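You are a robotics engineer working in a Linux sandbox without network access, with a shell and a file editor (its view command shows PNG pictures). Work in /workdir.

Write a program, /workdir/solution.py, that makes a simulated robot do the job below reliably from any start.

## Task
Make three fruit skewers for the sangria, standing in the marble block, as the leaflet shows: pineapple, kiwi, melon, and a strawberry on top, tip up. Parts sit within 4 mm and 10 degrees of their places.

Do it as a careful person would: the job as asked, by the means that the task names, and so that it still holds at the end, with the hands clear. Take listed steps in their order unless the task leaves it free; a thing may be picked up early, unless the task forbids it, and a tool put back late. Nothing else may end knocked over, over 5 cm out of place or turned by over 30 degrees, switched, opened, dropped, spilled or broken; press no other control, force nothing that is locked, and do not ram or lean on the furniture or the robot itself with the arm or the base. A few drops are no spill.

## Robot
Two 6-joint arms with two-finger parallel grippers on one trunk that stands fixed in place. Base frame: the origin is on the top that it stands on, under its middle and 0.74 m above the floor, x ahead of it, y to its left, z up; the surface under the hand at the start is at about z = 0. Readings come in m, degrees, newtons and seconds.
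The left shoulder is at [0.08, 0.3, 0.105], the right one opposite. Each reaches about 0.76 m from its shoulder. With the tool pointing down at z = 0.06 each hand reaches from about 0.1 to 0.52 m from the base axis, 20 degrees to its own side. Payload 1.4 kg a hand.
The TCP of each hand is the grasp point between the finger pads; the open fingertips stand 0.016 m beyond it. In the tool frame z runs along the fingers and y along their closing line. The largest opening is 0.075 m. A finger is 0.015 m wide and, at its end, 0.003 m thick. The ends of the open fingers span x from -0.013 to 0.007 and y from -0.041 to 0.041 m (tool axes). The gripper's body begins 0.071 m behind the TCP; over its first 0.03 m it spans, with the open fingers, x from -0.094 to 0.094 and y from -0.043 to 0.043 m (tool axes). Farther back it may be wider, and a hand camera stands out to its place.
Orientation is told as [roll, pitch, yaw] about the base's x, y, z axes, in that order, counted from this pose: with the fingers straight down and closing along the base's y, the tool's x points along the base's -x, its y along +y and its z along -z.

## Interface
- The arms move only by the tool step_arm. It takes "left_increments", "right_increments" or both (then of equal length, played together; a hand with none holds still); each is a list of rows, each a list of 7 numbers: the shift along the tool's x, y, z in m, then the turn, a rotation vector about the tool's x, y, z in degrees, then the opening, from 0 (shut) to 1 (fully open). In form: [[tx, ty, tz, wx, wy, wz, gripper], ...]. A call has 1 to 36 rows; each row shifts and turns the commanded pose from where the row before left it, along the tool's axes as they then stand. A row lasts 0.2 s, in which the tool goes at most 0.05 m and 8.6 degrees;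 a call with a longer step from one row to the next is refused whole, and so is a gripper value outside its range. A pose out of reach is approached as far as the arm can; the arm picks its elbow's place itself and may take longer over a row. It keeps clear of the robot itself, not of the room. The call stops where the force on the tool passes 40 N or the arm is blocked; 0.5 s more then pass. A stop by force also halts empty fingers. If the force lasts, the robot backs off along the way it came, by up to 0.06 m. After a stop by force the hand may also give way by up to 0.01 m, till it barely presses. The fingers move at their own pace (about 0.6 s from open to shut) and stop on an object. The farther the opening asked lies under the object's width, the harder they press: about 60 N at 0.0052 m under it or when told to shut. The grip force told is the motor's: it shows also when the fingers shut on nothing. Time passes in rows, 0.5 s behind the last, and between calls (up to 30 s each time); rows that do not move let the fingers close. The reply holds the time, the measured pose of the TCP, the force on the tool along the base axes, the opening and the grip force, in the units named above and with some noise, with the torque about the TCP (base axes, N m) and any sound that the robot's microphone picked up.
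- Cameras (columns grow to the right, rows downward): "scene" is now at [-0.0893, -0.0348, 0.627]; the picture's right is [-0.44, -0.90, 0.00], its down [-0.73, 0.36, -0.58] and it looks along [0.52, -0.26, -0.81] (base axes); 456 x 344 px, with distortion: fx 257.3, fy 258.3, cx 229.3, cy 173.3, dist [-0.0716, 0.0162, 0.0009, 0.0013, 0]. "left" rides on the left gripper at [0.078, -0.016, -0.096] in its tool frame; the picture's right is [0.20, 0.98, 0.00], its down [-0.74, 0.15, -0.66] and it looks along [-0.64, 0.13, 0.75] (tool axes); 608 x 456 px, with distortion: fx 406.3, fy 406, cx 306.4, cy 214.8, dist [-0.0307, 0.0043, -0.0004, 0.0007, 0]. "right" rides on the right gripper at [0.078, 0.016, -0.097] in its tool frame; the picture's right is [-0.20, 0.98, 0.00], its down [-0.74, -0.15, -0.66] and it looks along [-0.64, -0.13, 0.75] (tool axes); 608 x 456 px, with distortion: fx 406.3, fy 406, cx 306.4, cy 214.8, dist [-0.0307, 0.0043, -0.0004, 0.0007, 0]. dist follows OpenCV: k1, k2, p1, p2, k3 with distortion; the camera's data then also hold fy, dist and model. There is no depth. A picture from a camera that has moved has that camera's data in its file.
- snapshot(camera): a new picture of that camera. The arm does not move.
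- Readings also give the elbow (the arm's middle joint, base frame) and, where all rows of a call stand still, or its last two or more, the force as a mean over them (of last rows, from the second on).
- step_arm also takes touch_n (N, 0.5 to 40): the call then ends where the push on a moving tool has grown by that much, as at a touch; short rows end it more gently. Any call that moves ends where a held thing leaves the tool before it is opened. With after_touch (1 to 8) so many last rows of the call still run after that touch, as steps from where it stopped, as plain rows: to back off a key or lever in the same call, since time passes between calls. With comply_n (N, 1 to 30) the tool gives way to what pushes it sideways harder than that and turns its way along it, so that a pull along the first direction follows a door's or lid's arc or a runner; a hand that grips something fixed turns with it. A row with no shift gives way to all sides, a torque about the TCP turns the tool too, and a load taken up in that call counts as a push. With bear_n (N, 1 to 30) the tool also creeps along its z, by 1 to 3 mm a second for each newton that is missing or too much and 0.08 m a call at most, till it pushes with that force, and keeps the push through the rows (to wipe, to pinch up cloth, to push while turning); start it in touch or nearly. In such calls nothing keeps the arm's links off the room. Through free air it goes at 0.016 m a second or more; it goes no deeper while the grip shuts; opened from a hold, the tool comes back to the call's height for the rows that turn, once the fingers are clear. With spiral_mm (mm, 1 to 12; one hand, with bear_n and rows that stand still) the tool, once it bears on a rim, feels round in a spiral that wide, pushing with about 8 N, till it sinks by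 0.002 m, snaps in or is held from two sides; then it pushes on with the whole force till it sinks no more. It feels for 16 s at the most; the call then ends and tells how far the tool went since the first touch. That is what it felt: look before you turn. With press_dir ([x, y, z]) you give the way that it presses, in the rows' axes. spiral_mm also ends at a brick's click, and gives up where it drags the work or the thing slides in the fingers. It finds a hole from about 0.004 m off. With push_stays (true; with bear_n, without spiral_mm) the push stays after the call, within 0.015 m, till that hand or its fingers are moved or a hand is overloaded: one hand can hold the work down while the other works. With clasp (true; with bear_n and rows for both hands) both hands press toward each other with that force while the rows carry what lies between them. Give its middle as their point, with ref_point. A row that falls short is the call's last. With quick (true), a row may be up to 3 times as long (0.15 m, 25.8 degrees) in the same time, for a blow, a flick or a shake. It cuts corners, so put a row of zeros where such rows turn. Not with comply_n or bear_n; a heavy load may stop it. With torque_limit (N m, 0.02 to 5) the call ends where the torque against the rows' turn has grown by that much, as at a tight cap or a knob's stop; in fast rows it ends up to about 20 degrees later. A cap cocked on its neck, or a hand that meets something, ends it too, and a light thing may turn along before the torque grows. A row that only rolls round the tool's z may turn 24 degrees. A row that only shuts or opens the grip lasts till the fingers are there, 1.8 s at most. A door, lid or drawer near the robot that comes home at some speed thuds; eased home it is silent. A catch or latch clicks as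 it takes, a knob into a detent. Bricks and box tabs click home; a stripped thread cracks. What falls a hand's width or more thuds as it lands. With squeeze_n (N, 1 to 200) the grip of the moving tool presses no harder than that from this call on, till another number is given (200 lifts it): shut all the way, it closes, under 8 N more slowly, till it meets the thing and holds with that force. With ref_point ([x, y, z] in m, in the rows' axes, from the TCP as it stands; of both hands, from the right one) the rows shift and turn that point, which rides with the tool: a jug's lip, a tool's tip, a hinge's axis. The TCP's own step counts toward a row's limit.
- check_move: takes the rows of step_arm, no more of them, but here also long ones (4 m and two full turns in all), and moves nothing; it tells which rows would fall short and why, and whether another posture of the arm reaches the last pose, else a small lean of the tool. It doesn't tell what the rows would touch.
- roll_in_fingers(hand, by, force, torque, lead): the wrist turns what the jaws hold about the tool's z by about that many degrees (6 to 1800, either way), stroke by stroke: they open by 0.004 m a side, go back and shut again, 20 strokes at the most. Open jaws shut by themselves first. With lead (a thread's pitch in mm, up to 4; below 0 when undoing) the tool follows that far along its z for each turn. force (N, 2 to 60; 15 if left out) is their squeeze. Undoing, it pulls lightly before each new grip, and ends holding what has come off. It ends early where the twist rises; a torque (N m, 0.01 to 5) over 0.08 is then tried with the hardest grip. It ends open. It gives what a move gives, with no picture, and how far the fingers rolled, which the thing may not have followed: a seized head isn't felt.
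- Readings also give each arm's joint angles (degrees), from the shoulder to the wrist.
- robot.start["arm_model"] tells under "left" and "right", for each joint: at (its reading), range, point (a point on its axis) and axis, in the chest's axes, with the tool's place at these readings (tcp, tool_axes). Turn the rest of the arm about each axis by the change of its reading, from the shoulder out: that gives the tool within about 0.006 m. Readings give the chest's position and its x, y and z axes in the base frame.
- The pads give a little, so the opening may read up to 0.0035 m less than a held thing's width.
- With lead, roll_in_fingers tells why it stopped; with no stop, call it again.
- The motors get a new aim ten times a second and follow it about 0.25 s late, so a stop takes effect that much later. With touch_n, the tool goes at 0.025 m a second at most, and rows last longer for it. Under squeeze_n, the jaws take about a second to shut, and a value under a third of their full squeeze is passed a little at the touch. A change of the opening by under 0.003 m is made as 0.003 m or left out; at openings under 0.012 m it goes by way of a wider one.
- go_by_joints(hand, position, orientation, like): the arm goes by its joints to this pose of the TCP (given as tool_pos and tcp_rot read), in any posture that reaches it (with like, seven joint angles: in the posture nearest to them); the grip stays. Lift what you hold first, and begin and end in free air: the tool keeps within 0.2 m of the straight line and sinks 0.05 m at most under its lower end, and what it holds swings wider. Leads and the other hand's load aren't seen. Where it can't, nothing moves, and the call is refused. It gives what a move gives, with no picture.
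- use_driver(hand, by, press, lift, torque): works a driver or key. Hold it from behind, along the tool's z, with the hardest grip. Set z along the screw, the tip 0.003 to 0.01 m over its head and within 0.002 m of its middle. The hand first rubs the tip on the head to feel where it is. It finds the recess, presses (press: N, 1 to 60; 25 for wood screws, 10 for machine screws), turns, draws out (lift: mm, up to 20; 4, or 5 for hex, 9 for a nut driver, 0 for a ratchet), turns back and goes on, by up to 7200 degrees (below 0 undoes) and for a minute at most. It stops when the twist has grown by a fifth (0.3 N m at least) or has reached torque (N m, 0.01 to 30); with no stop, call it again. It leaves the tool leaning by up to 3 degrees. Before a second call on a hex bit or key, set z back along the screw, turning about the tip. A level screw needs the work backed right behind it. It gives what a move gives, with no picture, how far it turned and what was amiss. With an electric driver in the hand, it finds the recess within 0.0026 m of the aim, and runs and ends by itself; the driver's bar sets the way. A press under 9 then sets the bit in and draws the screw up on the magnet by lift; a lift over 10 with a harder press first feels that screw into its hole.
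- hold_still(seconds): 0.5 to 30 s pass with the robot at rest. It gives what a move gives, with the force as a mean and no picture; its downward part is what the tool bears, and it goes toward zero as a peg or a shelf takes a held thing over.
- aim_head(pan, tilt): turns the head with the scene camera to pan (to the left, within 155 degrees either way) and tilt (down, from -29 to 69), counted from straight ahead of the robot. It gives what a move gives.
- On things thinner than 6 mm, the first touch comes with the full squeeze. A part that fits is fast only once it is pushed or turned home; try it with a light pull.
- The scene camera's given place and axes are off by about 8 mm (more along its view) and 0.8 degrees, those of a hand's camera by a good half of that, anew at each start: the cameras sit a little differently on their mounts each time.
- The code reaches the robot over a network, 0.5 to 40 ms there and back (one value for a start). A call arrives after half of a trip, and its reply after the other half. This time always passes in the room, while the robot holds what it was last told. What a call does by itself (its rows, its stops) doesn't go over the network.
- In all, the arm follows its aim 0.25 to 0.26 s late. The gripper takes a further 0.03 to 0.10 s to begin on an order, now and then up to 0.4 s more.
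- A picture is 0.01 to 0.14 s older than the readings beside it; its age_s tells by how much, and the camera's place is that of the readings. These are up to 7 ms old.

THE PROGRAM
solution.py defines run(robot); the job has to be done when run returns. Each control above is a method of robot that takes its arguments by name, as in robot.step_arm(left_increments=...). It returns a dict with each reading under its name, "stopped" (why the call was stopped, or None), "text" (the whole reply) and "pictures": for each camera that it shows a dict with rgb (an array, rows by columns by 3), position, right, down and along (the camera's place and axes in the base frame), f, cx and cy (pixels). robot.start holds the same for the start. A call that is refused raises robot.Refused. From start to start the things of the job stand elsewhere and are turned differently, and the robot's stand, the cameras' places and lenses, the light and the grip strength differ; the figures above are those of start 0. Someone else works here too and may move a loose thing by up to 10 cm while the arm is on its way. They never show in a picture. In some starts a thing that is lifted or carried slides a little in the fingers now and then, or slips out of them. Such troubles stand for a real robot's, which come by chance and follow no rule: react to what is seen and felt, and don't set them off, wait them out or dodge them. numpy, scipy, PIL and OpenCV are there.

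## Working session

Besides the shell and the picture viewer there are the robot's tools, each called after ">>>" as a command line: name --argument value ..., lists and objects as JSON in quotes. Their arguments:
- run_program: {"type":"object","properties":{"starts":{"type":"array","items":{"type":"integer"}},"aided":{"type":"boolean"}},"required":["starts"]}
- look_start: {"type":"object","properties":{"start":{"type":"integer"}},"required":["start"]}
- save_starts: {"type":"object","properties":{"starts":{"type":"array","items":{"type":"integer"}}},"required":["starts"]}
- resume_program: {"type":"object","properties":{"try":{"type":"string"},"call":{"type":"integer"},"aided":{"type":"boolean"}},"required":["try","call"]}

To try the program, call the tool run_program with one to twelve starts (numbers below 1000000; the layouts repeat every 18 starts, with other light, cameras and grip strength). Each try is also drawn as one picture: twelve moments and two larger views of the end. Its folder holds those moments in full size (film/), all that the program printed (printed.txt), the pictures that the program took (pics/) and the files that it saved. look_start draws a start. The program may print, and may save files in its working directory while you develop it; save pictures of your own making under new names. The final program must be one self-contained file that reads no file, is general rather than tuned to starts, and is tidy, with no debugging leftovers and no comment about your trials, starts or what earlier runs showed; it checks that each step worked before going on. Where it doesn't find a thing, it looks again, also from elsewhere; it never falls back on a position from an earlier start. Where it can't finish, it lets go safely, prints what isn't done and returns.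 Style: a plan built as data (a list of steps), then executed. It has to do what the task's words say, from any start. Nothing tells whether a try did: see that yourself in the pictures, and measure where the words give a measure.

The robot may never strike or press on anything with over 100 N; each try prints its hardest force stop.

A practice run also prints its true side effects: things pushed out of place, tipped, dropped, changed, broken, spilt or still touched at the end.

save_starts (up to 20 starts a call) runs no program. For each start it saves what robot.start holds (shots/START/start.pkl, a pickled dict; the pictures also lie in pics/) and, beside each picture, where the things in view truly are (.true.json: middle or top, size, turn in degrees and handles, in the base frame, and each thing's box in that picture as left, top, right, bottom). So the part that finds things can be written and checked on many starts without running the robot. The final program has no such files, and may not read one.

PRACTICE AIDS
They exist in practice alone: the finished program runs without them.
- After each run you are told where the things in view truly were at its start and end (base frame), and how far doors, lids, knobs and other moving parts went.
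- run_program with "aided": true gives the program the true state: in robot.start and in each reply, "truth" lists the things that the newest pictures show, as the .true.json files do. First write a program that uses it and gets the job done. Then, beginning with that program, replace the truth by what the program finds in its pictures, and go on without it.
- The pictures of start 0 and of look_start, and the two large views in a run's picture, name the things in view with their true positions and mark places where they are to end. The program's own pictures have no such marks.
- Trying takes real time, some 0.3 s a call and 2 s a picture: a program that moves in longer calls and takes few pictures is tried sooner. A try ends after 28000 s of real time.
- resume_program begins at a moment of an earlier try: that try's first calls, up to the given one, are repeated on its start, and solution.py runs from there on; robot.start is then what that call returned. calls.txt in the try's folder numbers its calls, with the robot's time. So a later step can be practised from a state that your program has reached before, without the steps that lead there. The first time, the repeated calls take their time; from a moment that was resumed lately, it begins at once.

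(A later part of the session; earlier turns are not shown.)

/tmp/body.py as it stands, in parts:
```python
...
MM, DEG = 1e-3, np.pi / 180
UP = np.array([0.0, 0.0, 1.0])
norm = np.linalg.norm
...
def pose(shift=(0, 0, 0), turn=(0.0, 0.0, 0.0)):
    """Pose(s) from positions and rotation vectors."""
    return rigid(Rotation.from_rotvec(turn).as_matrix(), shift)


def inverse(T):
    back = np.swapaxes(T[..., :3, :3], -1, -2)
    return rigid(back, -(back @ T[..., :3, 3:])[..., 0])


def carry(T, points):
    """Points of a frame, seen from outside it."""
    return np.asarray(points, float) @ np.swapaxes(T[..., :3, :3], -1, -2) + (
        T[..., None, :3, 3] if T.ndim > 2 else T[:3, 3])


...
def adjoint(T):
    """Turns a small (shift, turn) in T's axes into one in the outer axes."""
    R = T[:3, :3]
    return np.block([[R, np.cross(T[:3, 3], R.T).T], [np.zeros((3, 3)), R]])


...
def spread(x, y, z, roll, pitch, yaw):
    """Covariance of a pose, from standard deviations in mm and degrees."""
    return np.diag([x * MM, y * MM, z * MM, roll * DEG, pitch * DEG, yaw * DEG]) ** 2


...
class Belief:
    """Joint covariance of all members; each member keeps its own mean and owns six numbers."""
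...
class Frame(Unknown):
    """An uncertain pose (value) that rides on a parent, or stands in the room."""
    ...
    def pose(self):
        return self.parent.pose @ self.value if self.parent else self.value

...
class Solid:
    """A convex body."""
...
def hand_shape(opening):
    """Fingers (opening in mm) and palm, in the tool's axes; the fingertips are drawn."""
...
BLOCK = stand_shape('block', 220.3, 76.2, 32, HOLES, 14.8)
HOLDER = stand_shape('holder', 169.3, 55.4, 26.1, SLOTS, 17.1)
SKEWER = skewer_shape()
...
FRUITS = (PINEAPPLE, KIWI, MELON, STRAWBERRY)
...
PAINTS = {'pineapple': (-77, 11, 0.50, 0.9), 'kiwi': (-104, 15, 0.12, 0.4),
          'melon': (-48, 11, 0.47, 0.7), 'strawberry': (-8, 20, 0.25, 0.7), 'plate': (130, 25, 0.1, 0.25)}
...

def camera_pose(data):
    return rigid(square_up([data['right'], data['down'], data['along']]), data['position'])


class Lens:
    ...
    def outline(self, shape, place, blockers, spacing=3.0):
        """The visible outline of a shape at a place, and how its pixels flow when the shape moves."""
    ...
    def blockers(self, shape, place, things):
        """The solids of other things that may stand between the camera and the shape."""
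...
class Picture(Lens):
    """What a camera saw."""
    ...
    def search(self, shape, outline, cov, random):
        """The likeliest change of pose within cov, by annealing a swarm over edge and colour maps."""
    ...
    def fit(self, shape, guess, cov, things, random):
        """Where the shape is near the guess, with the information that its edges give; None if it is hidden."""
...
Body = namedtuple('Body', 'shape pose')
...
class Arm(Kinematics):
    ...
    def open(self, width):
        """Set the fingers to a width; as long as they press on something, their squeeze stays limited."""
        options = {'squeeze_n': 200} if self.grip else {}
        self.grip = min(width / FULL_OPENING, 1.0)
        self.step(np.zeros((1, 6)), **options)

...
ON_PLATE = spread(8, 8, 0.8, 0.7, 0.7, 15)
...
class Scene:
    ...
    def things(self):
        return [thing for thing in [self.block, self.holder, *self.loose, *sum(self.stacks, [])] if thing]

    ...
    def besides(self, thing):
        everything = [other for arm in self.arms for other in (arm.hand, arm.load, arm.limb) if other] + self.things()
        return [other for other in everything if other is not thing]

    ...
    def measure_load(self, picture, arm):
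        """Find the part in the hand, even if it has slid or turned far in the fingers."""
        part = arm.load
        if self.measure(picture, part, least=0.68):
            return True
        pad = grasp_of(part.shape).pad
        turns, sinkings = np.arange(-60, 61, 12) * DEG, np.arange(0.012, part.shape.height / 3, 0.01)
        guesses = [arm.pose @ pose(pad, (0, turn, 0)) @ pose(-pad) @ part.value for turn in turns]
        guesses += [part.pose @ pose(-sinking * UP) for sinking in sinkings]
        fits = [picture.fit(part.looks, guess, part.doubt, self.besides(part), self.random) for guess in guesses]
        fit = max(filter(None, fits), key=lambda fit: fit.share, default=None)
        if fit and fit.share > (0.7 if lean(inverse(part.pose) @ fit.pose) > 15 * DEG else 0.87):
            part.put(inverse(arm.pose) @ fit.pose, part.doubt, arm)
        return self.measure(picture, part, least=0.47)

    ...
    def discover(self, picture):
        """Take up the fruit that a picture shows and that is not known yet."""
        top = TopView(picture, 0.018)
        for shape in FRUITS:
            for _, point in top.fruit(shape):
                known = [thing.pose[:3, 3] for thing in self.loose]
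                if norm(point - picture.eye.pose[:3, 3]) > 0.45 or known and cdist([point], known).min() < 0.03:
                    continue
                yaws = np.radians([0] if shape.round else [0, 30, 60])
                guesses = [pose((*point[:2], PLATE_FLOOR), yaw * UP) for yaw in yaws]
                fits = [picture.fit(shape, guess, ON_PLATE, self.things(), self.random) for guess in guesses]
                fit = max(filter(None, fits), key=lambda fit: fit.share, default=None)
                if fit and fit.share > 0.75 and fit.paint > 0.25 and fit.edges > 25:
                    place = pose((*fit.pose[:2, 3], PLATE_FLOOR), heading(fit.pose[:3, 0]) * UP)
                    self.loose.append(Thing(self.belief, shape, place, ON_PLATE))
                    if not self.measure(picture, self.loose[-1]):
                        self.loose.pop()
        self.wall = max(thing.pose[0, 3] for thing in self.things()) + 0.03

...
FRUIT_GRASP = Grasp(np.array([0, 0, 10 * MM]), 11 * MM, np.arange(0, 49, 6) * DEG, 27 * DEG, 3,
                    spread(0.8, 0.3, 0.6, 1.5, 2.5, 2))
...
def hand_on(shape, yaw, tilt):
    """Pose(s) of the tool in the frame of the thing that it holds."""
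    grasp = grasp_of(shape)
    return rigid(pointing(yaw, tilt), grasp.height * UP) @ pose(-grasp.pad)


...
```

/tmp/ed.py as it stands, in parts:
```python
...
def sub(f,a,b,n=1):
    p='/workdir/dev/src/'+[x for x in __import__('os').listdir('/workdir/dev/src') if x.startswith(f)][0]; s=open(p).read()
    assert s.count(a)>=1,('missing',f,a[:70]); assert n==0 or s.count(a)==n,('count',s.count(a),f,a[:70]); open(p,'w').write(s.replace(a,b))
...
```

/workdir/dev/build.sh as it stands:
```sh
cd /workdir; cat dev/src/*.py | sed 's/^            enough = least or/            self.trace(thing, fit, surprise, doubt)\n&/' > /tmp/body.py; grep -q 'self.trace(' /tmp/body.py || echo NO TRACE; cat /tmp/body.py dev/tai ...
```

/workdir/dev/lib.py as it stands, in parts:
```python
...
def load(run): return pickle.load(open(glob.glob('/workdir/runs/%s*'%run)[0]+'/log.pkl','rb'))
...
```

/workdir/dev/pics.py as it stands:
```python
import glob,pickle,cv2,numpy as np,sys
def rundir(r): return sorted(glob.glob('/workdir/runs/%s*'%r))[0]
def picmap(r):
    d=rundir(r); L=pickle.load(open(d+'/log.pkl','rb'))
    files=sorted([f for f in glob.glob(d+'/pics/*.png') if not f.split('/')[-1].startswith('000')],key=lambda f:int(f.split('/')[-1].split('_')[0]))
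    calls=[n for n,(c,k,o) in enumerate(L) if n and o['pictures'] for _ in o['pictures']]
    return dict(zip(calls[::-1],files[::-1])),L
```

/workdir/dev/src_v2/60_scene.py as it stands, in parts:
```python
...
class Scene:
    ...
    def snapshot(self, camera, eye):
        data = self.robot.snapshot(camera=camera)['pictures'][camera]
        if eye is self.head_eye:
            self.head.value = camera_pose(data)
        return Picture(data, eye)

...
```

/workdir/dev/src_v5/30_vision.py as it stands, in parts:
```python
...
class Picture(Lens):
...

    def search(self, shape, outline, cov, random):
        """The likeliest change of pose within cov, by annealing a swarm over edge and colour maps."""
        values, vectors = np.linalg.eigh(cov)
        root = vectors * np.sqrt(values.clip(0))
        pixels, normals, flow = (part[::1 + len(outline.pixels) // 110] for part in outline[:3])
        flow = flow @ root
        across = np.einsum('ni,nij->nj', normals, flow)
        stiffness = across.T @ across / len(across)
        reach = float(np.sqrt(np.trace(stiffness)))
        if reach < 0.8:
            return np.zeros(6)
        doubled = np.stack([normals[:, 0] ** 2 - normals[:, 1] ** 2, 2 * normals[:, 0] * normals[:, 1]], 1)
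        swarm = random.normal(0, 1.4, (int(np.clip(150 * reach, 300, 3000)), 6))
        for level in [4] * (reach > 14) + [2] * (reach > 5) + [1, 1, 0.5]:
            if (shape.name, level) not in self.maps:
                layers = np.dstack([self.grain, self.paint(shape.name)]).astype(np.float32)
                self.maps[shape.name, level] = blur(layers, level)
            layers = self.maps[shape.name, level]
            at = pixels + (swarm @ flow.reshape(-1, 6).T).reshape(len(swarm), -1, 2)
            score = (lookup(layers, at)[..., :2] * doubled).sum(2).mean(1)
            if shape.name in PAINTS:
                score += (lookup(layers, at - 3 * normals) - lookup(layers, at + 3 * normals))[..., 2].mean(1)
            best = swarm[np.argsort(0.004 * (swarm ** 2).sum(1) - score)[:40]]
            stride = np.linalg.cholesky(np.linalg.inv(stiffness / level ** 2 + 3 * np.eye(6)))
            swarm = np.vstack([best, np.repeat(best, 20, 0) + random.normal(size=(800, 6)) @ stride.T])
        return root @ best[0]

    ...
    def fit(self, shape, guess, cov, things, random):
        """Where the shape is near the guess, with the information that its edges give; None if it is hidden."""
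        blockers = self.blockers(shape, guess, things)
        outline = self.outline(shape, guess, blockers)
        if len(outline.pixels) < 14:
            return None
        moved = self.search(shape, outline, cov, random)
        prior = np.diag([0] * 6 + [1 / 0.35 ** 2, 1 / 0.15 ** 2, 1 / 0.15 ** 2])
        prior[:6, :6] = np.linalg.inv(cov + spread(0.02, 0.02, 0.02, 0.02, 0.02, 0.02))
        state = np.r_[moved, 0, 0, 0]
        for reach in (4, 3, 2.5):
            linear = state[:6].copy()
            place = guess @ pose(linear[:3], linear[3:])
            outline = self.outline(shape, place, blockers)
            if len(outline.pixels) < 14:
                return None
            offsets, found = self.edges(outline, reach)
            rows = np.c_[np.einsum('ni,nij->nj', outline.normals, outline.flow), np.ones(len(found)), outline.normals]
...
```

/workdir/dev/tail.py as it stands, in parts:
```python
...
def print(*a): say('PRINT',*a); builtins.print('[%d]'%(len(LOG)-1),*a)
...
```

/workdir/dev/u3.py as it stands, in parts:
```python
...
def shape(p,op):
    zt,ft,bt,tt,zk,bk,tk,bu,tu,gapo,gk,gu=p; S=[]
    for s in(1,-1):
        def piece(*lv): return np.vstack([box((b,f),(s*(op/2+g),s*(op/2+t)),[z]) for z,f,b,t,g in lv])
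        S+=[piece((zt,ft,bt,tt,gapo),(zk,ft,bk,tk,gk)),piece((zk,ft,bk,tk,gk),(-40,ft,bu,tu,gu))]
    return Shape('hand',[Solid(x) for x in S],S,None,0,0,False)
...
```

```bash
cd /workdir && cat > solution.py <<'E'
import numpy as np
from scipy.spatial.transform import Rotation
def run(robot):
    s=robot.start; side='left' if s['left_opening']<0.041 and s['left_grasp_force']>0.5 else 'right'
    print(side,s[side+'_opening'],s[side+'_grasp_force'],s[side+'_tool_pos'],s[side+'_tcp_rot'])
    robot.snapshot(camera=side)
    R=Rotation.from_euler('xyz',s[side+'_tcp_rot'],degrees=True).as_matrix()@np.diag([-1.,1,-1])
    up=R.T@[0,0,0.009]
    for k in range(6):
        r=robot.step_arm(**{side+'_increments':[[*up,0,0,0,0]]})
        print(r[side+'_opening'],r[side+'_grasp_force'],r[side+'_tool_pos'],r['stopped'])
        if k in(1,5): robot.snapshot(camera=side)
    r=robot.hold_still(seconds=3); print(r[side+'_opening'],r[side+'_grasp_force'],r['stopped'])
    robot.snapshot(camera=side)
E
```

```text
(no output)
```

>>> resume_program --try "027_start2010" --call 242

```text
start 2010: the program ran to its end; ended at 472 s after 11 calls; force stops 0; side effects: sk kiwi is still touched; picture: runs/031_start2010/film.png
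truly, at the start (base frame, m): marble skewer block middle [0.204, -0.046, 0.016], turned -33.0 degrees; skewer middle [0.367, -0.057, 0.086], turned -83.0 degrees; pineapple chunk middle [0.202, 0.202, 0.015], turned 125.0 degrees; kiwi round middle [0.337, -0.27, 0.013], turned 80.0 degrees; melon ball middle [0.365, 0.203, 0.017], turned 91.0 degrees; hulled strawberry middle [0.338, -0.346, 0.021], turned 46.0 degrees; skewer middle [0.374, -0.112, 0.086], turned -83.0 degrees; pineapple chunk middle [0.238, 0.135, 0.015], turned 57.0 degrees; kiwi round middle [0.409, -0.269, 0.013], turned 12.0 degrees; melon ball middle [0.266, 0.236, 0.017], turned 23.0 degrees; hulled strawberry middle [0.41, -0.345, 0.021], turned -22.0 degrees; skewer middle [0.38, -0.167, 0.086], turned -83.0 degrees; pineapple chunk middle [0.265, -0.27, 0.015], turned -39.0 degrees; kiwi round middle [0.329, 0.27, 0.013], turned -28.0 degrees; melon ball middle [0.266, -0.346, 0.017], turned -73.0 degrees; hulled strawberry middle [0.302, 0.169, 0.021], turned -62.0 degrees
truly, at the end (base frame, m): marble skewer block middle [0.204, -0.046, 0.016], turned -33.0 degrees; skewer middle [0.267, -0.087, 0.09], turned -81.0 degrees; pineapple chunk middle [0.141, -0.005, 0.068], turned 146.0 degrees; kiwi round middle [0.337, -0.27, 0.013], turned 80.0 degrees; melon ball middle [0.365, 0.203, 0.017], turned 91.0 degrees; hulled strawberry middle [0.338, -0.346, 0.021], turned 46.0 degrees; skewer middle [0.204, -0.046, 0.09], turned -118.0 degrees; pineapple chunk middle [0.203, -0.046, 0.068], turned 55.0 degrees; kiwi round middle [0.409, -0.269, 0.013], turned 12.0 degrees; melon ball middle [0.266, 0.236, 0.017], turned 23.0 degrees; hulled strawberry middle [0.41, -0.345, 0.021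], turned -22.0 degrees; skewer middle [0.141, -0.004, 0.09], turned -21.0 degrees; pineapple chunk middle [0.267, -0.086, 0.068], turned 58.0 degrees; kiwi round middle [0.325, 0.271, 0.057], turned -28.0 degrees; melon ball middle [0.266, -0.346, 0.017], turned -73.0 degrees; hulled strawberry middle [0.302, 0.169, 0.021], turned -62.0 degrees
left 0.0374 4.5 [0.3274, 0.2688, 0.0265] [1.4, -25.0, -21.5]
0.0374 4.3 [0.3231, 0.2697, 0.027] None
0.0367 3.3 [0.3242, 0.27, 0.0384] None
0.0371 6.1 [0.3231, 0.2697, 0.0448] None
0.0371 6.2 [0.3243, 0.2697, 0.0536] None
0.0371 5.3 [0.3238, 0.2695, 0.0631] None
0.0371 5.7 [0.3245, 0.2697, 0.072] None
0.0371 6.4 None
```

>>> resume_program --try "027_start2004" --call 283

```text
start 2004: the program ran to its end; ended at 456 s after 11 calls; force stops 0; side effects: sk kiwi is still touched; picture: runs/032_start2004/film.png
truly, at the start (base frame, m): marble skewer block middle [0.233, -0.297, 0.016], turned 173.0 degrees; skewer middle [0.41, -0.273, 0.086], turned -79.0 degrees; pineapple chunk middle [0.169, -0.013, 0.015], turned 90.0 degrees; kiwi round middle [0.297, -0.536, 0.013], turned 81.0 degrees; melon ball middle [0.304, -0.105, 0.017], turned 56.0 degrees; hulled strawberry middle [0.298, -0.612, 0.021], turned 47.0 degrees; skewer middle [0.42, -0.327, 0.086], turned -79.0 degrees; pineapple chunk middle [0.161, -0.088, 0.015], turned 22.0 degrees; kiwi round middle [0.369, -0.535, 0.013], turned 13.0 degrees; melon ball middle [0.241, -0.021, 0.017], turned -12.0 degrees; hulled strawberry middle [0.37, -0.611, 0.021], turned -21.0 degrees; skewer middle [0.431, -0.381, 0.086], turned -79.0 degrees; pineapple chunk middle [0.225, -0.538, 0.015], turned -38.0 degrees; kiwi round middle [0.312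, -0.029, 0.013], turned -63.0 degrees; melon ball middle [0.226, -0.613, 0.017], turned -72.0 degrees; hulled strawberry middle [0.232, -0.096, 0.021], turned -97.0 degrees
truly, at the end (base frame, m): marble skewer block middle [0.233, -0.297, 0.016], turned 173.0 degrees; skewer middle [0.308, -0.306, 0.09], turned -83.0 degrees; pineapple chunk middle [0.308, -0.305, 0.067], turned -6.0 degrees; kiwi round middle [0.234, -0.296, 0.085], turned 125.0 degrees; melon ball middle [0.304, -0.105, 0.017], turned 56.0 degrees; hulled strawberry middle [0.298, -0.612, 0.021], turned 47.0 degrees; skewer middle [0.234, -0.297, 0.09], turned -42.0 degrees; pineapple chunk middle [0.233, -0.296, 0.067], turned -4.0 degrees; kiwi round middle [0.369, -0.533, 0.057], turned 12.0 degrees; melon ball middle [0.241, -0.021, 0.017], turned -12.0 degrees; hulled strawberry middle [0.37, -0.611, 0.021], turned -21.0 degrees; skewer middle [0.159, -0.288, 0.09], turned -96.0 degrees; pineapple chunk middle [0.16, -0.289, 0.068], turned -3.0 degrees; kiwi round middle [0.309, -0.305, 0.085], turned -102.0 degrees; hulled strawberry middle [0.232, -0.096, 0.021], turned -97.0 degrees; fruit plate middle [0.298, -0.574, 0.006], turned -89.0 degrees
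right 0.0384 1.8 [0.3672, -0.5336, 0.0263] [-1.4, -36.1, -46.8]
0.0384 2.3 [0.3653, -0.5326, 0.0279] None
0.0384 2.1 [0.3643, -0.5319, 0.0337] None
0.0384 1.5 [0.3649, -0.5322, 0.0432] None
0.0384 2.0 [0.3654, -0.5328, 0.052] None
0.0384 1.7 [0.3653, -0.5325, 0.0621] None
0.0384 2.2 [0.3654, -0.5325, 0.0705] None
0.0384 2.0 None
```

```bash
cd /workdir && cp dev/final_v5.py solution.py; cat dev/lib.py; cat dev/ed.py; cat dev/held4.py | head -60
```

```text
import glob,pickle,time,sys
for _f in sorted(glob.glob('/workdir/dev/src/*.py')): exec(compile(open(_f).read(),_f,'exec'))
np.set_printoptions(linewidth=200,suppress=True,precision=2)
NAMES={'marble skewer block':BLOCK,'skewer':SKEWER,'pineapple chunk':PINEAPPLE,'kiwi round':KIWI,'melon ball':MELON,'hulled strawberry':STRAWBERRY,'drying rack':HOLDER}
def load(run): return pickle.load(open(glob.glob('/workdir/runs/%s*'%run)[0]+'/log.pkl','rb'))
def tpose(t): return pose(np.array(t['centre'])-[0,0,t['size'][2]/2],(0,0,t['yaw']*DEG))
def overlay(pic,items,scale=2,gamma=.8):
    im=cv2.resize((255*(pic.rgb.clip(0,255)/255)**gamma).astype(np.uint8)[...,::-1],None,fx=scale,fy=scale,interpolation=cv2.INTER_CUBIC)
    for px,col in items:
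        for p in px: cv2.circle(im,tuple(int(round(v)) for v in ((p+.5)*scale-.5)*16),int(10*scale/2),col,-1,cv2.LINE_AA,4)
    return im
def tile(ims,cols,out='/workdir/v/a.png'):
    h=max(i.shape[0] for i in ims); w=max(i.shape[1] for i in ims)
    ims=[np.pad(i,((0,h-i.shape[0]),(0,w-i.shape[1]),(0,0))) for i in ims]
    while len(ims)%cols: ims.append(ims[0]*0)
    cv2.imwrite(out,np.vstack([np.hstack(ims[i:i+cols]) for i in range(0,len(ims),cols)]))
def plot(series,xl,yl,size=(620,150),title=''):
    im=np.full((size[1],size[0],3),255,np.uint8); f=lambda x,y:(int((x-xl[0])/(xl[1]-xl[0])*size[0]),int((yl[1]-y)/(yl[1]-yl[0])*size[1]))
    for v in np.arange(np.ceil(yl[0]*2)/2,yl[1],.5 if yl[1]<3 else 2): cv2.line(im,f(xl[0],v),f(xl[1],v),(120,)*3 if v==0 else (215,)*3)
    if xl[1]<10:
        for v in np.arange(np.ceil(xl[0]*2)/2,xl[1],.5): cv2.line(im,f(v,yl[0]),f(v,yl[1]),(120,)*3 if v==0 else (215,)*3)
    for x,y,c,r in series: cv2.circle(im,f(x,y),r,c,-1)
    cv2.rectangle(im,(0,0),(size[0]-1,size[1]-1),(0,0,0)); cv2.putText(im,title,(4,14),0,.5,(0,0,0)); return im
import sys
def sub(f,a,b,n=1):
    p='/workdir/dev/src/'+[x for x in __import__('os').listdir('/workdir/dev/src') if x.startswith(f)][0]; s=open(p).read()
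    assert s.count(a)>=1,('missing',f,a[:70]); assert n==0 or s.count(a)==n,('count',s.count(a),f,a[:70]); open(p,'w').write(s.replace(a,b))
def between(f,a,z,b):
    p='/workdir/dev/src/'+[x for x in __import__('os').listdir('/workdir/dev/src') if x.startswith(f)][0]; s=open(p).read()
    assert s.count(a)==1,('count',s.count(a),f,a[:70]); i=s.index(a); j=s.index(z,i+1) if z else len(s); open(p,'w').write(s[:i]+b+s[j:])
# held4.py RUNGLOB kind: consistency of in-hand fits for shape variants
exec(open('/workdir/dev/lib.py').read()); exec(open('/workdir/dev/pics.py').read())
SH={s.name:s for s in (BLOCK,HOLDER,SKEWER,*FRUITS)}
import re
def variants(sh):
    top=sh.drawn[0][sh.drawn[0][:,2]>sh.height-1e-5]; out={'old':sh,'ring':sh._replace(drawn=sh.drawn+[top])}
    if sh.name=='strawberry':
        for r,h in ((6.0,32.2),(6.5,32.6),(7,32.2)):
            prof=[(0, 11), (4, 14.9), (10, 16.3), (16, 15.2), (22, 13.4), (28, 10.3), (h, r)]; s=fruit_shape('strawberry',prof); out['r%.1f h%.1f'%(r,h)]=s._replace(drawn=s.drawn+[lathe(prof[-1:])])
    return out
R={}
for d in sorted(sum([glob.glob('/workdir/runs/%s*'%g) for g in sys.argv[1].split(',')],[])):
  run=d.split('/')[-1]; M,L=picmap(run); SS=pickle.load(open(d+'/states.pkl','rb')); k=9; calls=[]
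  for l in open(d+'/log.txt'):
    if ' choose ' in l and 'tilt' in l: tilt=float(l.split('tilt')[1].split()[0])
    if ' shut ' in l: k=0
    if k<2 and re.match(r'\d+ +look . (%s) .* H'%sys.argv[2],l): calls.append((int(l.split()[0]),tilt,k)); k+=1
  for n,tilt,k in calls:
    S=SS[n]; im=cv2.imread(M[n])[...,::-1]; cam=list(L[n][2]['pictures'])[0]; dd=dict(L[n][2]['pictures'][cam],rgb=im)
    pic=Picture(dd,Frame(Belief(),S['eye'],np.eye(6))); ops=iter(S['openings'])
    B=[Body(hand_shape(round(next(ops)/MM,1)) if nm=='hand' else SH[nm],P) for nm,P,_ in S['things']]
    hand=min([b for b in B if b.shape.name=='hand'],key=lambda b:norm(b.pose[:3,3]-S['eye'][:3,3]))
    part=B[[b is hand for b in B].index(True)+1]; pad=FRUIT_GRASP.pad; g=np.random.default_rng(n)
    p=inverse(hand_on(part.shape,0,tilt*DEG)); y=p[1,:3]; P=hand.pose@p
    if not part.shape.round: p=inverse(hand.pose)@part.pose; P=part.pose; y=p[1,:3]
    about=adjoint(inverse(p)@pose(pad,(0,np.arctan2(p[0,2],p[2,2]),0))); cov=about@spread(1.5,.4,1.5,2,5,2)@about.T
    ray=carry(inverse(P),S['eye'][:3,3])-.012*UP; cov[:3,:3]+=np.outer(ray,ray)*.03**2
    Q=np.eye(3)-max(1-(L[n-1][2][cam+'_opening']+.8*MM)/part.shape.width,0)*np.outer(y,y)
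    for name,sh in variants(part.shape).items():
        sh=sh._replace(drawn=[c@Q for c in sh.drawn],solids=[Solid(s.points@Q) for s in sh.solids])
        f=pic.fit(sh,P,2*cov,[b for b in B if b is not part],g); v=inverse(hand.pose)@f.pose; c=carry(v,.011*UP)-pad
        R.setdefault(name,[]).append((f.share,np.degrees(np.arctan2(v[0,2],-v[2,2]))+tilt,c@(-.59,.12,.8)/MM,c@(.8,0,.59)/MM,f.paint))
for name,r in R.items():
    r=np.array(r); d=r[0:len(r)//2*2:2]-r[1::2]
    print(name,len(r),'share',np.percentile(r[:,0],[0,3,10,50]),'pitch',np.percentile(r[:,1],[3,16,50,84,97]).round(1),'ray',np.percentile(r[:,2],[16,50,84]).round(1),'paint',np.percentile(r[:,4],[3,50]),'repeat',np.percentile(abs(d[:,1]),[50,90]).round(1))
```

```bash
cd /workdir && python3 - <<'E'
exec(open('/workdir/dev/ed.py').read())
sub('30','''        moved = self.search(shape, outline, cov, random)
        prior =''','''        starts = self.search(shape, outline, cov, random), np.zeros(6)
        fits = [self.refine(shape, guess, cov, blockers, start) for start in starts]
        return max(filter(None, fits), key=lambda fit: fit.share, default=None)

    def refine(self, shape, guess, cov, blockers, start):
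        """Draw the outline onto the nearest edges, beginning so far from the guess."""
        prior =''')
sub('30','state = np.r_[moved, 0, 0, 0]','state = np.r_[start, 0, 0, 0]')
E
cat > dev/held5.py <<'E'
exec(open('/workdir/dev/lib.py').read()); exec(open('/workdir/dev/pics.py').read())
SH={s.name:s for s in (BLOCK,HOLDER,SKEWER,*FRUITS)}
import re
R={}
for d in sorted(sum([glob.glob('/workdir/runs/%s*'%g) for g in sys.argv[1].split(',')],[])):
  run=d.split('/')[-1]; M,L=picmap(run); SS=pickle.load(open(d+'/states.pkl','rb')); k=9; calls=[]
  for l in open(d+'/log.txt'):
    if ' choose ' in l and 'tilt' in l: tilt=float(l.split('tilt')[1].split()[0])
    if ' shut ' in l: k=0
    if k<1 and re.match(r'\d+ +look . (%s) .* H'%sys.argv[2],l): calls.append((int(l.split()[0]),tilt,k)); k+=1
  for n,tilt,k in calls:
    S=SS[n]; im=cv2.imread(M[n])[...,::-1]; cam=list(L[n][2]['pictures'])[0]; dd=dict(L[n][2]['pictures'][cam],rgb=im)
    pic=Picture(dd,Frame(Belief(),S['eye'],np.eye(6))); ops=iter(S['openings'])
    B=[Body(hand_shape(round(next(ops)/MM,1)) if nm=='hand' else SH[nm],P) for nm,P,_ in S['things']]
    hand=min([b for b in B if b.shape.name=='hand'],key=lambda b:norm(b.pose[:3,3]-S['eye'][:3,3]))
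    part=B[[b is hand for b in B].index(True)+1]; pad=FRUIT_GRASP.pad; g=np.random.default_rng(n)
    if part.shape not in FRUITS: continue
    p=inverse(hand_on(part.shape,0,tilt*DEG)); y=p[1,:3]; P=hand.pose@p
    if not part.shape.round: p=inverse(hand.pose)@part.pose; P=part.pose; y=p[1,:3]
    about=adjoint(inverse(p)@pose(pad,(0,np.arctan2(p[0,2],p[2,2]),0))); cov=about@spread(1.2,.4,1.0,2,3,2)@about.T
    ray=carry(inverse(P),S['eye'][:3,3])-.012*UP; cov[:3,:3]+=np.outer(ray,ray)*.03**2
    Q=np.eye(3)-max(1-(L[n-1][2][cam+'_opening']+.8*MM)/part.shape.width,0)*np.outer(y,y)
    sh=part.shape; sh=sh._replace(drawn=[c@Q for c in sh.drawn],solids=[Solid(s.points@Q) for s in sh.solids])
    bl=pic.blockers(sh,P,[b for b in B if b is not part]); o=pic.outline(sh,P,bl); row=[]
    for st in pic.search(sh,o,2*cov,g),np.zeros(6):
        f=pic.refine(sh,P,2*cov,bl,st); v=inverse(hand.pose)@f.pose; row+=[f.share,np.degrees(np.arctan2(v[0,2],-v[2,2]))+tilt]
    R.setdefault(sh.name,[]).append(row)
    if abs(row[0]-row[2])>.08 or max(row[0],row[2])<.75 or abs(row[1+2*(row[2]>row[0])])>5: print(run,n,sh.name,tilt,np.round(row,2))
for name,r in R.items():
    r=np.array(r); b=np.where((r[:,2]>r[:,0])[:,None],r[:,2:],r[:,:2])
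    for t,x in ('search',r[:,:2]),('zero',r[:,2:]),('best',b): print(name,t,len(r),'share',np.percentile(x[:,0],[0,3,10,50]),'pitch',np.percentile(x[:,1],[0,3,16,50,84,97,100]).round(1))
E
python3 dev/held5.py 025,026,028 'me|st|ki|pi'
```

```text
025_start108 357 melon 30.0 [ 0.96 -0.48  0.35 -8.  ]
025_start108 384 strawberry 24.0 [ 0.83 -2.99  0.31 -0.27]
025_start108 443 strawberry 30.0 [  0.9   -1.65   0.6  -10.63]
025_start109 212 kiwi 24.0 [ 0.96  0.12  0.16 -0.46]
025_start109 270 kiwi 30.0 [ 0.97  0.97  0.32 -3.24]
025_start109 322 melon 24.0 [  0.93  -1.59   0.48 -10.  ]
025_start109 380 strawberry 24.0 [ 0.96 -0.95  0.84  2.26]
025_start110 472 strawberry 30.0 [  0.56 -10.23   0.49  -7.6 ]
025_start110 503 strawberry 24.0 [ 0.95 -1.13  0.85  3.91]
025_start110 531 strawberry 30.0 [ 0.86 -2.44  0.94 -0.04]
025_start111 194 pineapple 42.0 [ 0.87 -5.54  0.87 -5.56]
025_start111 330 melon 24.0 [ 0.97 -0.63  0.3   1.37]
025_start111 364 melon 24.0 [ 0.95 -0.25  0.8   9.5 ]
025_start112 235 kiwi 24.0 [ 0.96 -0.46  0.28  1.01]
025_start112 261 kiwi 30.0 [ 0.93  0.85  0.42 -2.72]
025_start112 462 strawberry 30.0 [ 0.64 -9.58  0.82 -1.72]
025_start113 217 kiwi 24.0 [ 0.95 -0.73  0.22 -0.24]
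025_start113 302 melon 24.0 [ 0.95 -0.51  0.24 -0.12]
025_start113 425 strawberry 24.0 [ 0.95 -0.74  0.71  1.04]
025_start114 297 melon 24.0 [ 0.93 -1.03  0.42  2.03]
025_start114 375 strawberry 24.0 [ 0.92 -3.09  0.81  1.56]
025_start114 403 strawberry 24.0 [ 0.83 -1.06  0.7   0.36]
025_start114 430 strawberry 30.0 [ 0.85 -4.21  0.72 -4.45]
025_start115 382 strawberry 24.0 [ 0.96 -0.36  0.88  3.3 ]
025_start115 446 strawberry 30.0 [ 0.86 -2.63  0.75 -1.96]
025_start116 264 kiwi 30.0 [ 0.97 -0.05  0.45 -3.77]
025_start116 420 strawberry 24.0 [ 0.85 -5.35  0.85  2.42]
025_start118 198 kiwi 24.0 [ 0.92  0.46  0.66 -0.04]
025_start118 277 melon 24.0 [ 0.96 -1.61  0.27 -3.61]
025_start118 422 strawberry 30.0 [ 0.9  -3.59  0.64 -8.76]
025_start119 300 melon 24.0 [ 0.94 -0.04  0.22  2.11]
025_start119 329 melon 24.0 [ 0.92 -0.62  0.28  0.61]
025_start120 243 kiwi 24.0 [ 0.97  0.92  0.66 -2.86]
025_start120 311 kiwi 24.0 [ 0.97 -0.04  0.87  0.28]
025_start120 372 melon 24.0 [ 0.93 -0.35  0.27  0.76]
026_start1001 221 kiwi 24.0 [ 0.96 -0.23  0.2  -2.88]
026_start1001 277 kiwi 24.0 [0.97 1.69 0.58 4.68]
026_start1001 331 melon 24.0 [ 0.97 -0.17  0.3   1.59]
026_start1001 426 strawberry 24.0 [ 0.79 -4.51  0.71  0.72]
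026_start1001 456 strawberry 30.0 [ 0.54 -9.65  0.75 -6.61]
026_start1002 328 melon 30.0 [0.83 1.17 0.4  0.62]
026_start1002 425 strawberry 24.0 [ 0.74 -1.47  0.27  1.45]
026_start1003 291 kiwi 24.0 [ 0.94 -0.54  0.29  2.47]
026_start1003 379 melon 24.0 [0.96 0.22 0.51 2.94]
026_start1003 408 strawberry 24.0 [ 0.92 -0.89  0.73  0.21]
026_start1003 472 strawberry 30.0 [ 0.88 -0.52  0.58 -9.9 ]
026_start1004 244 kiwi 30.0 [ 0.91  2.4   0.28 -3.91]
026_start1004 333 melon 30.0 [0.94 0.89 0.46 0.24]
026_start1005 353 kiwi 30.0 [ 0.96  1.1   0.27 -3.07]
026_start1005 381 melon 24.0 [ 0.95 -0.88  0.45  9.27]
026_start1005 436 melon 30.0 [ 0.95 -1.23  0.76  4.25]
026_start1005 465 strawberry 24.0 [ 0.74  2.57  0.86 -2.25]
026_start1005 527 strawberry 30.0 [ 0.57 -9.1   0.88  1.24]
026_start1006 236 kiwi 30.0 [ 0.97  1.35  0.37 -0.25]
026_start1006 260 kiwi 30.0 [ 0.92  1.26  0.39 -2.65]
026_start1006 369 strawberry 24.0 [ 0.91 -1.97  0.54 -2.68]
026_start1007 296 melon 24.0 [ 0.96 -0.14  0.28 -0.34]
026_start1007 323 melon 24.0 [ 0.92 -0.47  0.26  0.4 ]
026_start1007 407 strawberry 24.0 [ 0.94 -1.01  0.84  3.85]
026_start1008 290 melon 24.0 [ 0.96 -0.86  0.5   3.48]
026_start1008 367 strawberry 24.0 [ 0.94 -1.23  0.57 -0.02]
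026_start1008 396 strawberry 24.0 [ 0.94 -0.72  0.84  3.62]
026_start1009 268 kiwi 30.0 [ 0.9   1.39  0.33 10.35]
026_start1009 336 melon 24.0 [ 0.91 -0.87  0.36 -0.24]
026_start1009 424 strawberry 24.0 [ 0.89 -0.45  0.78 -0.07]
026_start1009 457 strawberry 30.0 [ 0.89 -0.34  0.52 -9.8 ]
026_start1011 365 melon 24.0 [ 0.94 -1.06  0.23  1.31]
026_start1011 396 melon 24.0 [ 0.92 -0.06  0.51  3.49]
026_start1011 483 strawberry 30.0 [ 0.87 -0.77  0.39 -1.92]
026_start1017 246 pineapple 42.0 [ 0.95 -6.27  0.97 -6.24]
026_start1017 276 kiwi 30.0 [ 0.99  1.43  0.46 -2.67]
026_start1017 330 kiwi 24.0 [ 0.98  0.97  0.37 -2.28]
026_start1017 358 melon 30.0 [ 0.94  0.03  0.68 -4.57]
026_start1017 446 melon 24.0 [ 0.94 -0.51  0.48  3.15]
026_start1017 506 strawberry 24.0 [ 0.9  -1.88  0.79  1.78]
028_start2004 204 kiwi 24.0 [0.97 0.11 0.45 4.14]
028_start2004 280 melon 24.0 [ 0.95 -0.74  0.4   2.11]
028_start2004 306 melon 30.0 [ 0.91 -0.21  0.55 -0.7 ]
028_start2004 335 melon 36.0 [ 0.68 -8.24  0.65 -1.74]
028_start2004 367 melon 36.0 [ 0.68 -7.66  0.4  -7.7 ]
028_start2004 433 strawberry 30.0 [  0.45 -10.89   0.63  -8.16]
028_start2004 467 melon 36.0 [ 0.72 -9.38  0.81  1.08]
028_start2004 498 melon 30.0 [ 0.93  1.02  0.31 -5.91]
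028_start2004 527 strawberry 36.0 [ 0.69 -4.18  0.5  -9.47]
028_start2004 561 strawberry 36.0 [0.68 0.41 0.74 1.06]
028_start2010 232 kiwi 24.0 [ 0.91  1.09  0.61 -1.25]
028_start2010 351 melon 24.0 [ 0.98 -0.17  0.27  1.6 ]
028_start2010 381 melon 24.0 [ 0.93 -1.28  0.74 11.09]
028_start2022 253 kiwi 30.0 [ 0.93  0.96  0.3  -4.39]
028_start2022 281 melon 24.0 [ 0.92 -1.28  0.27 -1.18]
028_start2040 153 pineapple 24.0 [0.94 0.96 0.86 1.89]
028_start2040 205 kiwi 24.0 [0.92 0.98 0.52 5.15]
028_start2040 337 melon 30.0 [ 0.85 -2.52  0.66  2.68]
028_start2040 375 strawberry 24.0 [ 0.92 -1.42  0.3  -2.86]
028_start2040 432 strawberry 30.0 [ 0.82 -6.06  0.8   1.01]
pineapple search 84 share [0.75 0.8  0.85 0.9 ] pitch [-8.9 -3.5  0.5  1.4  2.3  2.8  3.4]
pineapple zero 84 share [0.75 0.8  0.84 0.9 ] pitch [-6.2 -0.9  0.5  1.5  2.3  2.9  3.4]
pineapple best 84 share [0.75 0.82 0.85 0.91] pitch [-6.2 -0.9  0.5  1.4  2.3  2.8  3.4]
kiwi search 84 share [0.89 0.9  0.91 0.96] pitch [-1.  -0.5 -0.1  0.8  1.3  1.9  3.1]
kiwi zero 84 share [0.16 0.24 0.33 0.95] pitch [-4.4 -3.5 -0.5  0.6  1.3  4.4 10.4]
kiwi best 84 share [0.89 0.9  0.92 0.96] pitch [-1.  -0.5 -0.   0.8  1.3  1.9  3.1]
melon search 88 share [0.68 0.78 0.88 0.94] pitch [-9.4 -4.6 -1.4 -0.6 -0.1  0.9  3.6]
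melon zero 88 share [0.22 0.25 0.28 0.9 ] pitch [-10.   -6.6  -1.5  -0.5   1.6   6.2  11.1]
melon best 88 share [0.68 0.81 0.89 0.94] pitch [-8.2 -2.6 -1.4 -0.6 -0.1  1.   3.6]
strawberry search 85 share [0.45 0.57 0.74 0.87] pitch [-10.9  -9.6  -4.1  -1.7  -0.4   0.7   2.6]
strawberry zero 85 share [0.27 0.35 0.57 0.83] pitch [-10.6  -9.6  -3.2  -0.7   1.7   3.9   4.1]
strawberry best 85 share [0.56 0.71 0.8  0.88] pitch [-10.2  -6.3  -3.7  -1.7  -0.4   0.7   1.6]
```

```bash
cd /workdir && python3 - <<'E'
exec(open('/workdir/dev/ed.py').read())
sub('30','def search(self, shape, outline, cov, random):','def search(self, shape, outline, cov, random, coloured):')
sub('30','''            if shape.name in PAINTS:
                score +=''','''            if coloured:
                score +=''')
sub('30','starts = self.search(shape, outline, cov, random), np.zeros(6)','starts = [self.search(shape, outline, cov, random, coloured) for coloured in {shape.name in PAINTS, False}]')
s=open('dev/held5.py').read()
s=s.replace("pic.search(sh,o,2*cov,g),np.zeros(6):","pic.search(sh,o,2*cov,g,True),pic.search(sh,o,2*cov,g,False):").replace("if abs(row[0]-row[2])>.08 or","if abs(row[0]-row[2])>.12 or").replace("'zero'","'plain'")
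open('dev/held5.py','w').write(s)
E
python3 dev/held5.py 025,026,028 'me|st|ki|pi'
```

```text
025_start110 472 strawberry 30.0 [  0.56 -10.23   0.54  -7.04]
025_start111 194 pineapple 42.0 [ 0.87 -5.54  0.87 -5.53]
025_start112 462 strawberry 30.0 [ 0.64 -9.58  0.82 -1.83]
025_start118 422 strawberry 30.0 [ 0.9  -3.59  0.93 -5.21]
026_start1001 456 strawberry 30.0 [ 0.54 -9.65  0.88 -2.56]
026_start1004 421 strawberry 36.0 [ 0.73 -3.98  0.86  1.38]
026_start1005 465 strawberry 24.0 [ 0.74  2.57  0.88 -2.02]
026_start1005 527 strawberry 30.0 [ 0.57 -9.1   0.85  0.56]
026_start1017 246 pineapple 42.0 [ 0.95 -6.27  0.96 -6.25]
028_start2004 335 melon 36.0 [ 0.68 -8.24  0.95  0.53]
028_start2004 367 melon 36.0 [ 0.68 -7.66  0.95  1.13]
028_start2004 433 strawberry 30.0 [  0.45 -10.89   0.71   0.8 ]
028_start2004 467 melon 36.0 [ 0.72 -9.38  0.88  0.65]
028_start2004 527 strawberry 36.0 [ 0.69 -4.18  0.86 -3.03]
028_start2004 561 strawberry 36.0 [ 0.68  0.41  0.67 -1.79]
028_start2040 432 strawberry 30.0 [ 0.82 -6.06  0.8  -6.41]
pineapple search 84 share [0.75 0.8  0.85 0.9 ] pitch [-8.9 -3.5  0.5  1.4  2.3  2.8  3.4]
pineapple plain 84 share [0.74 0.83 0.85 0.9 ] pitch [-6.2 -1.   0.5  1.4  2.4  2.9  3.4]
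pineapple best 84 share [0.75 0.83 0.85 0.91] pitch [-6.2 -1.   0.5  1.5  2.4  2.8  3.4]
kiwi search 84 share [0.89 0.9  0.91 0.96] pitch [-1.  -0.5 -0.1  0.8  1.3  1.9  3.1]
kiwi plain 84 share [0.88 0.9  0.91 0.96] pitch [-1.  -0.6 -0.1  0.8  1.3  1.9  3.1]
kiwi best 84 share [0.9  0.91 0.91 0.96] pitch [-1.  -0.6 -0.1  0.8  1.3  1.9  3.1]
melon search 88 share [0.68 0.78 0.88 0.94] pitch [-9.4 -4.6 -1.4 -0.6 -0.1  0.9  3.6]
melon plain 88 share [0.82 0.86 0.89 0.94] pitch [-2.6 -2.  -1.3 -0.6 -0.1  1.   3.5]
melon best 88 share [0.83 0.87 0.89 0.95] pitch [-2.6 -1.9 -1.4 -0.6 -0.1  1.   3.5]
strawberry search 85 share [0.45 0.57 0.74 0.87] pitch [-10.9  -9.6  -4.1  -1.7  -0.4   0.7   2.6]
strawberry plain 85 share [0.54 0.74 0.79 0.88] pitch [-7.  -4.8 -3.  -1.4  0.   0.9  3.4]
strawberry best 85 share [0.56 0.74 0.81 0.89] pitch [-10.2  -4.8  -3.2  -1.3   0.    0.9   3.4]
```

```bash
cd /workdir && python3 - <<'E'
exec(open('/workdir/dev/ed.py').read())
sub('30','''        starts = [self.search(shape, outline, cov, random, coloured) for coloured in {shape.name in PAINTS, False}]
        fits = [self.refine(shape, guess, cov, blockers, start) for start in starts]
        return max(filter(None, fits), key=lambda fit: fit.share, default=None)
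''','''        # Glare can take the colour out of a fruit's top, so it is also sought by its edges alone.
        starts = [self.search(shape, outline, cov, random, coloured) for coloured in {False, shape.name in PAINTS}]
        return best_fit(self.refine(shape, guess, cov, blockers, start) for start in starts)
''')
sub('30','''def camera_pose(data):''','''def best_fit(fits):
    return max(filter(None, fits), key=lambda fit: fit.share + 0.2 * fit.paint, default=None)


def camera_pose(data):''')
sub('60','''        fits = [picture.fit(part.looks, guess, part.doubt, self.besides(part), self.random) for guess in guesses]
        fit = max(filter(None, fits), key=lambda fit: fit.share, default=None)
''','''        fit = best_fit(picture.fit(part.looks, guess, part.doubt, self.besides(part), self.random) for guess in guesses)
''')
sub('60','''                fits = [picture.fit(shape, guess, ON_PLATE, self.things(), self.random) for guess in guesses]
                fit = max(filter(None, fits), key=lambda fit: fit.share, default=None)
''','''                fit = best_fit(picture.fit(shape, guess, ON_PLATE, self.things(), self.random) for guess in guesses)
''')
E
bash dev/build.sh; awk 'length>120' dev/src/*.py; cat dev/inject.py
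```

```text
# practice only: let parts go at chosen moments
DROPS={('skewer',1):'start',('skewer',3):'engaged',('pineapple',1):'lifted',('kiwi',1):'engaged',('kiwi',3):'lifted',('melon',1):'lifted',('strawberry',1):'lifted',('strawberry',3):'engaged'}
COUNT={}; PEND=[None]
_hold=Arm.hold
def hold(self,thing,grasp):
    _hold(self,thing,grasp); n=COUNT[thing.shape.name]=COUNT.get(thing.shape.name,0)+1; PEND[0]=DROPS.get((thing.shape.name,n))
Arm.hold=hold
def drop(self):
    print('(test: letting go of the %s, %s)'%(self.load.shape.name,PEND[0])); PEND[0]=None
    self.robot.step_arm(**{self.side+'_increments':[[0,0,0,0,0,0,(self.opening+0.006)/0.075]]*3})
    self.step(np.zeros((3,6))); self.step(np.zeros((3,6)))
_f2=Arm.follow
def follow2(self,legs,stride=0.033):
    if self.load and PEND[0]=='start': drop(self)
    _f2(self,legs,stride)
    if self.load and (PEND[0]=='lifted' or PEND[0]=='engaged' and stride==0.004): drop(self)
Arm.follow=follow2
```

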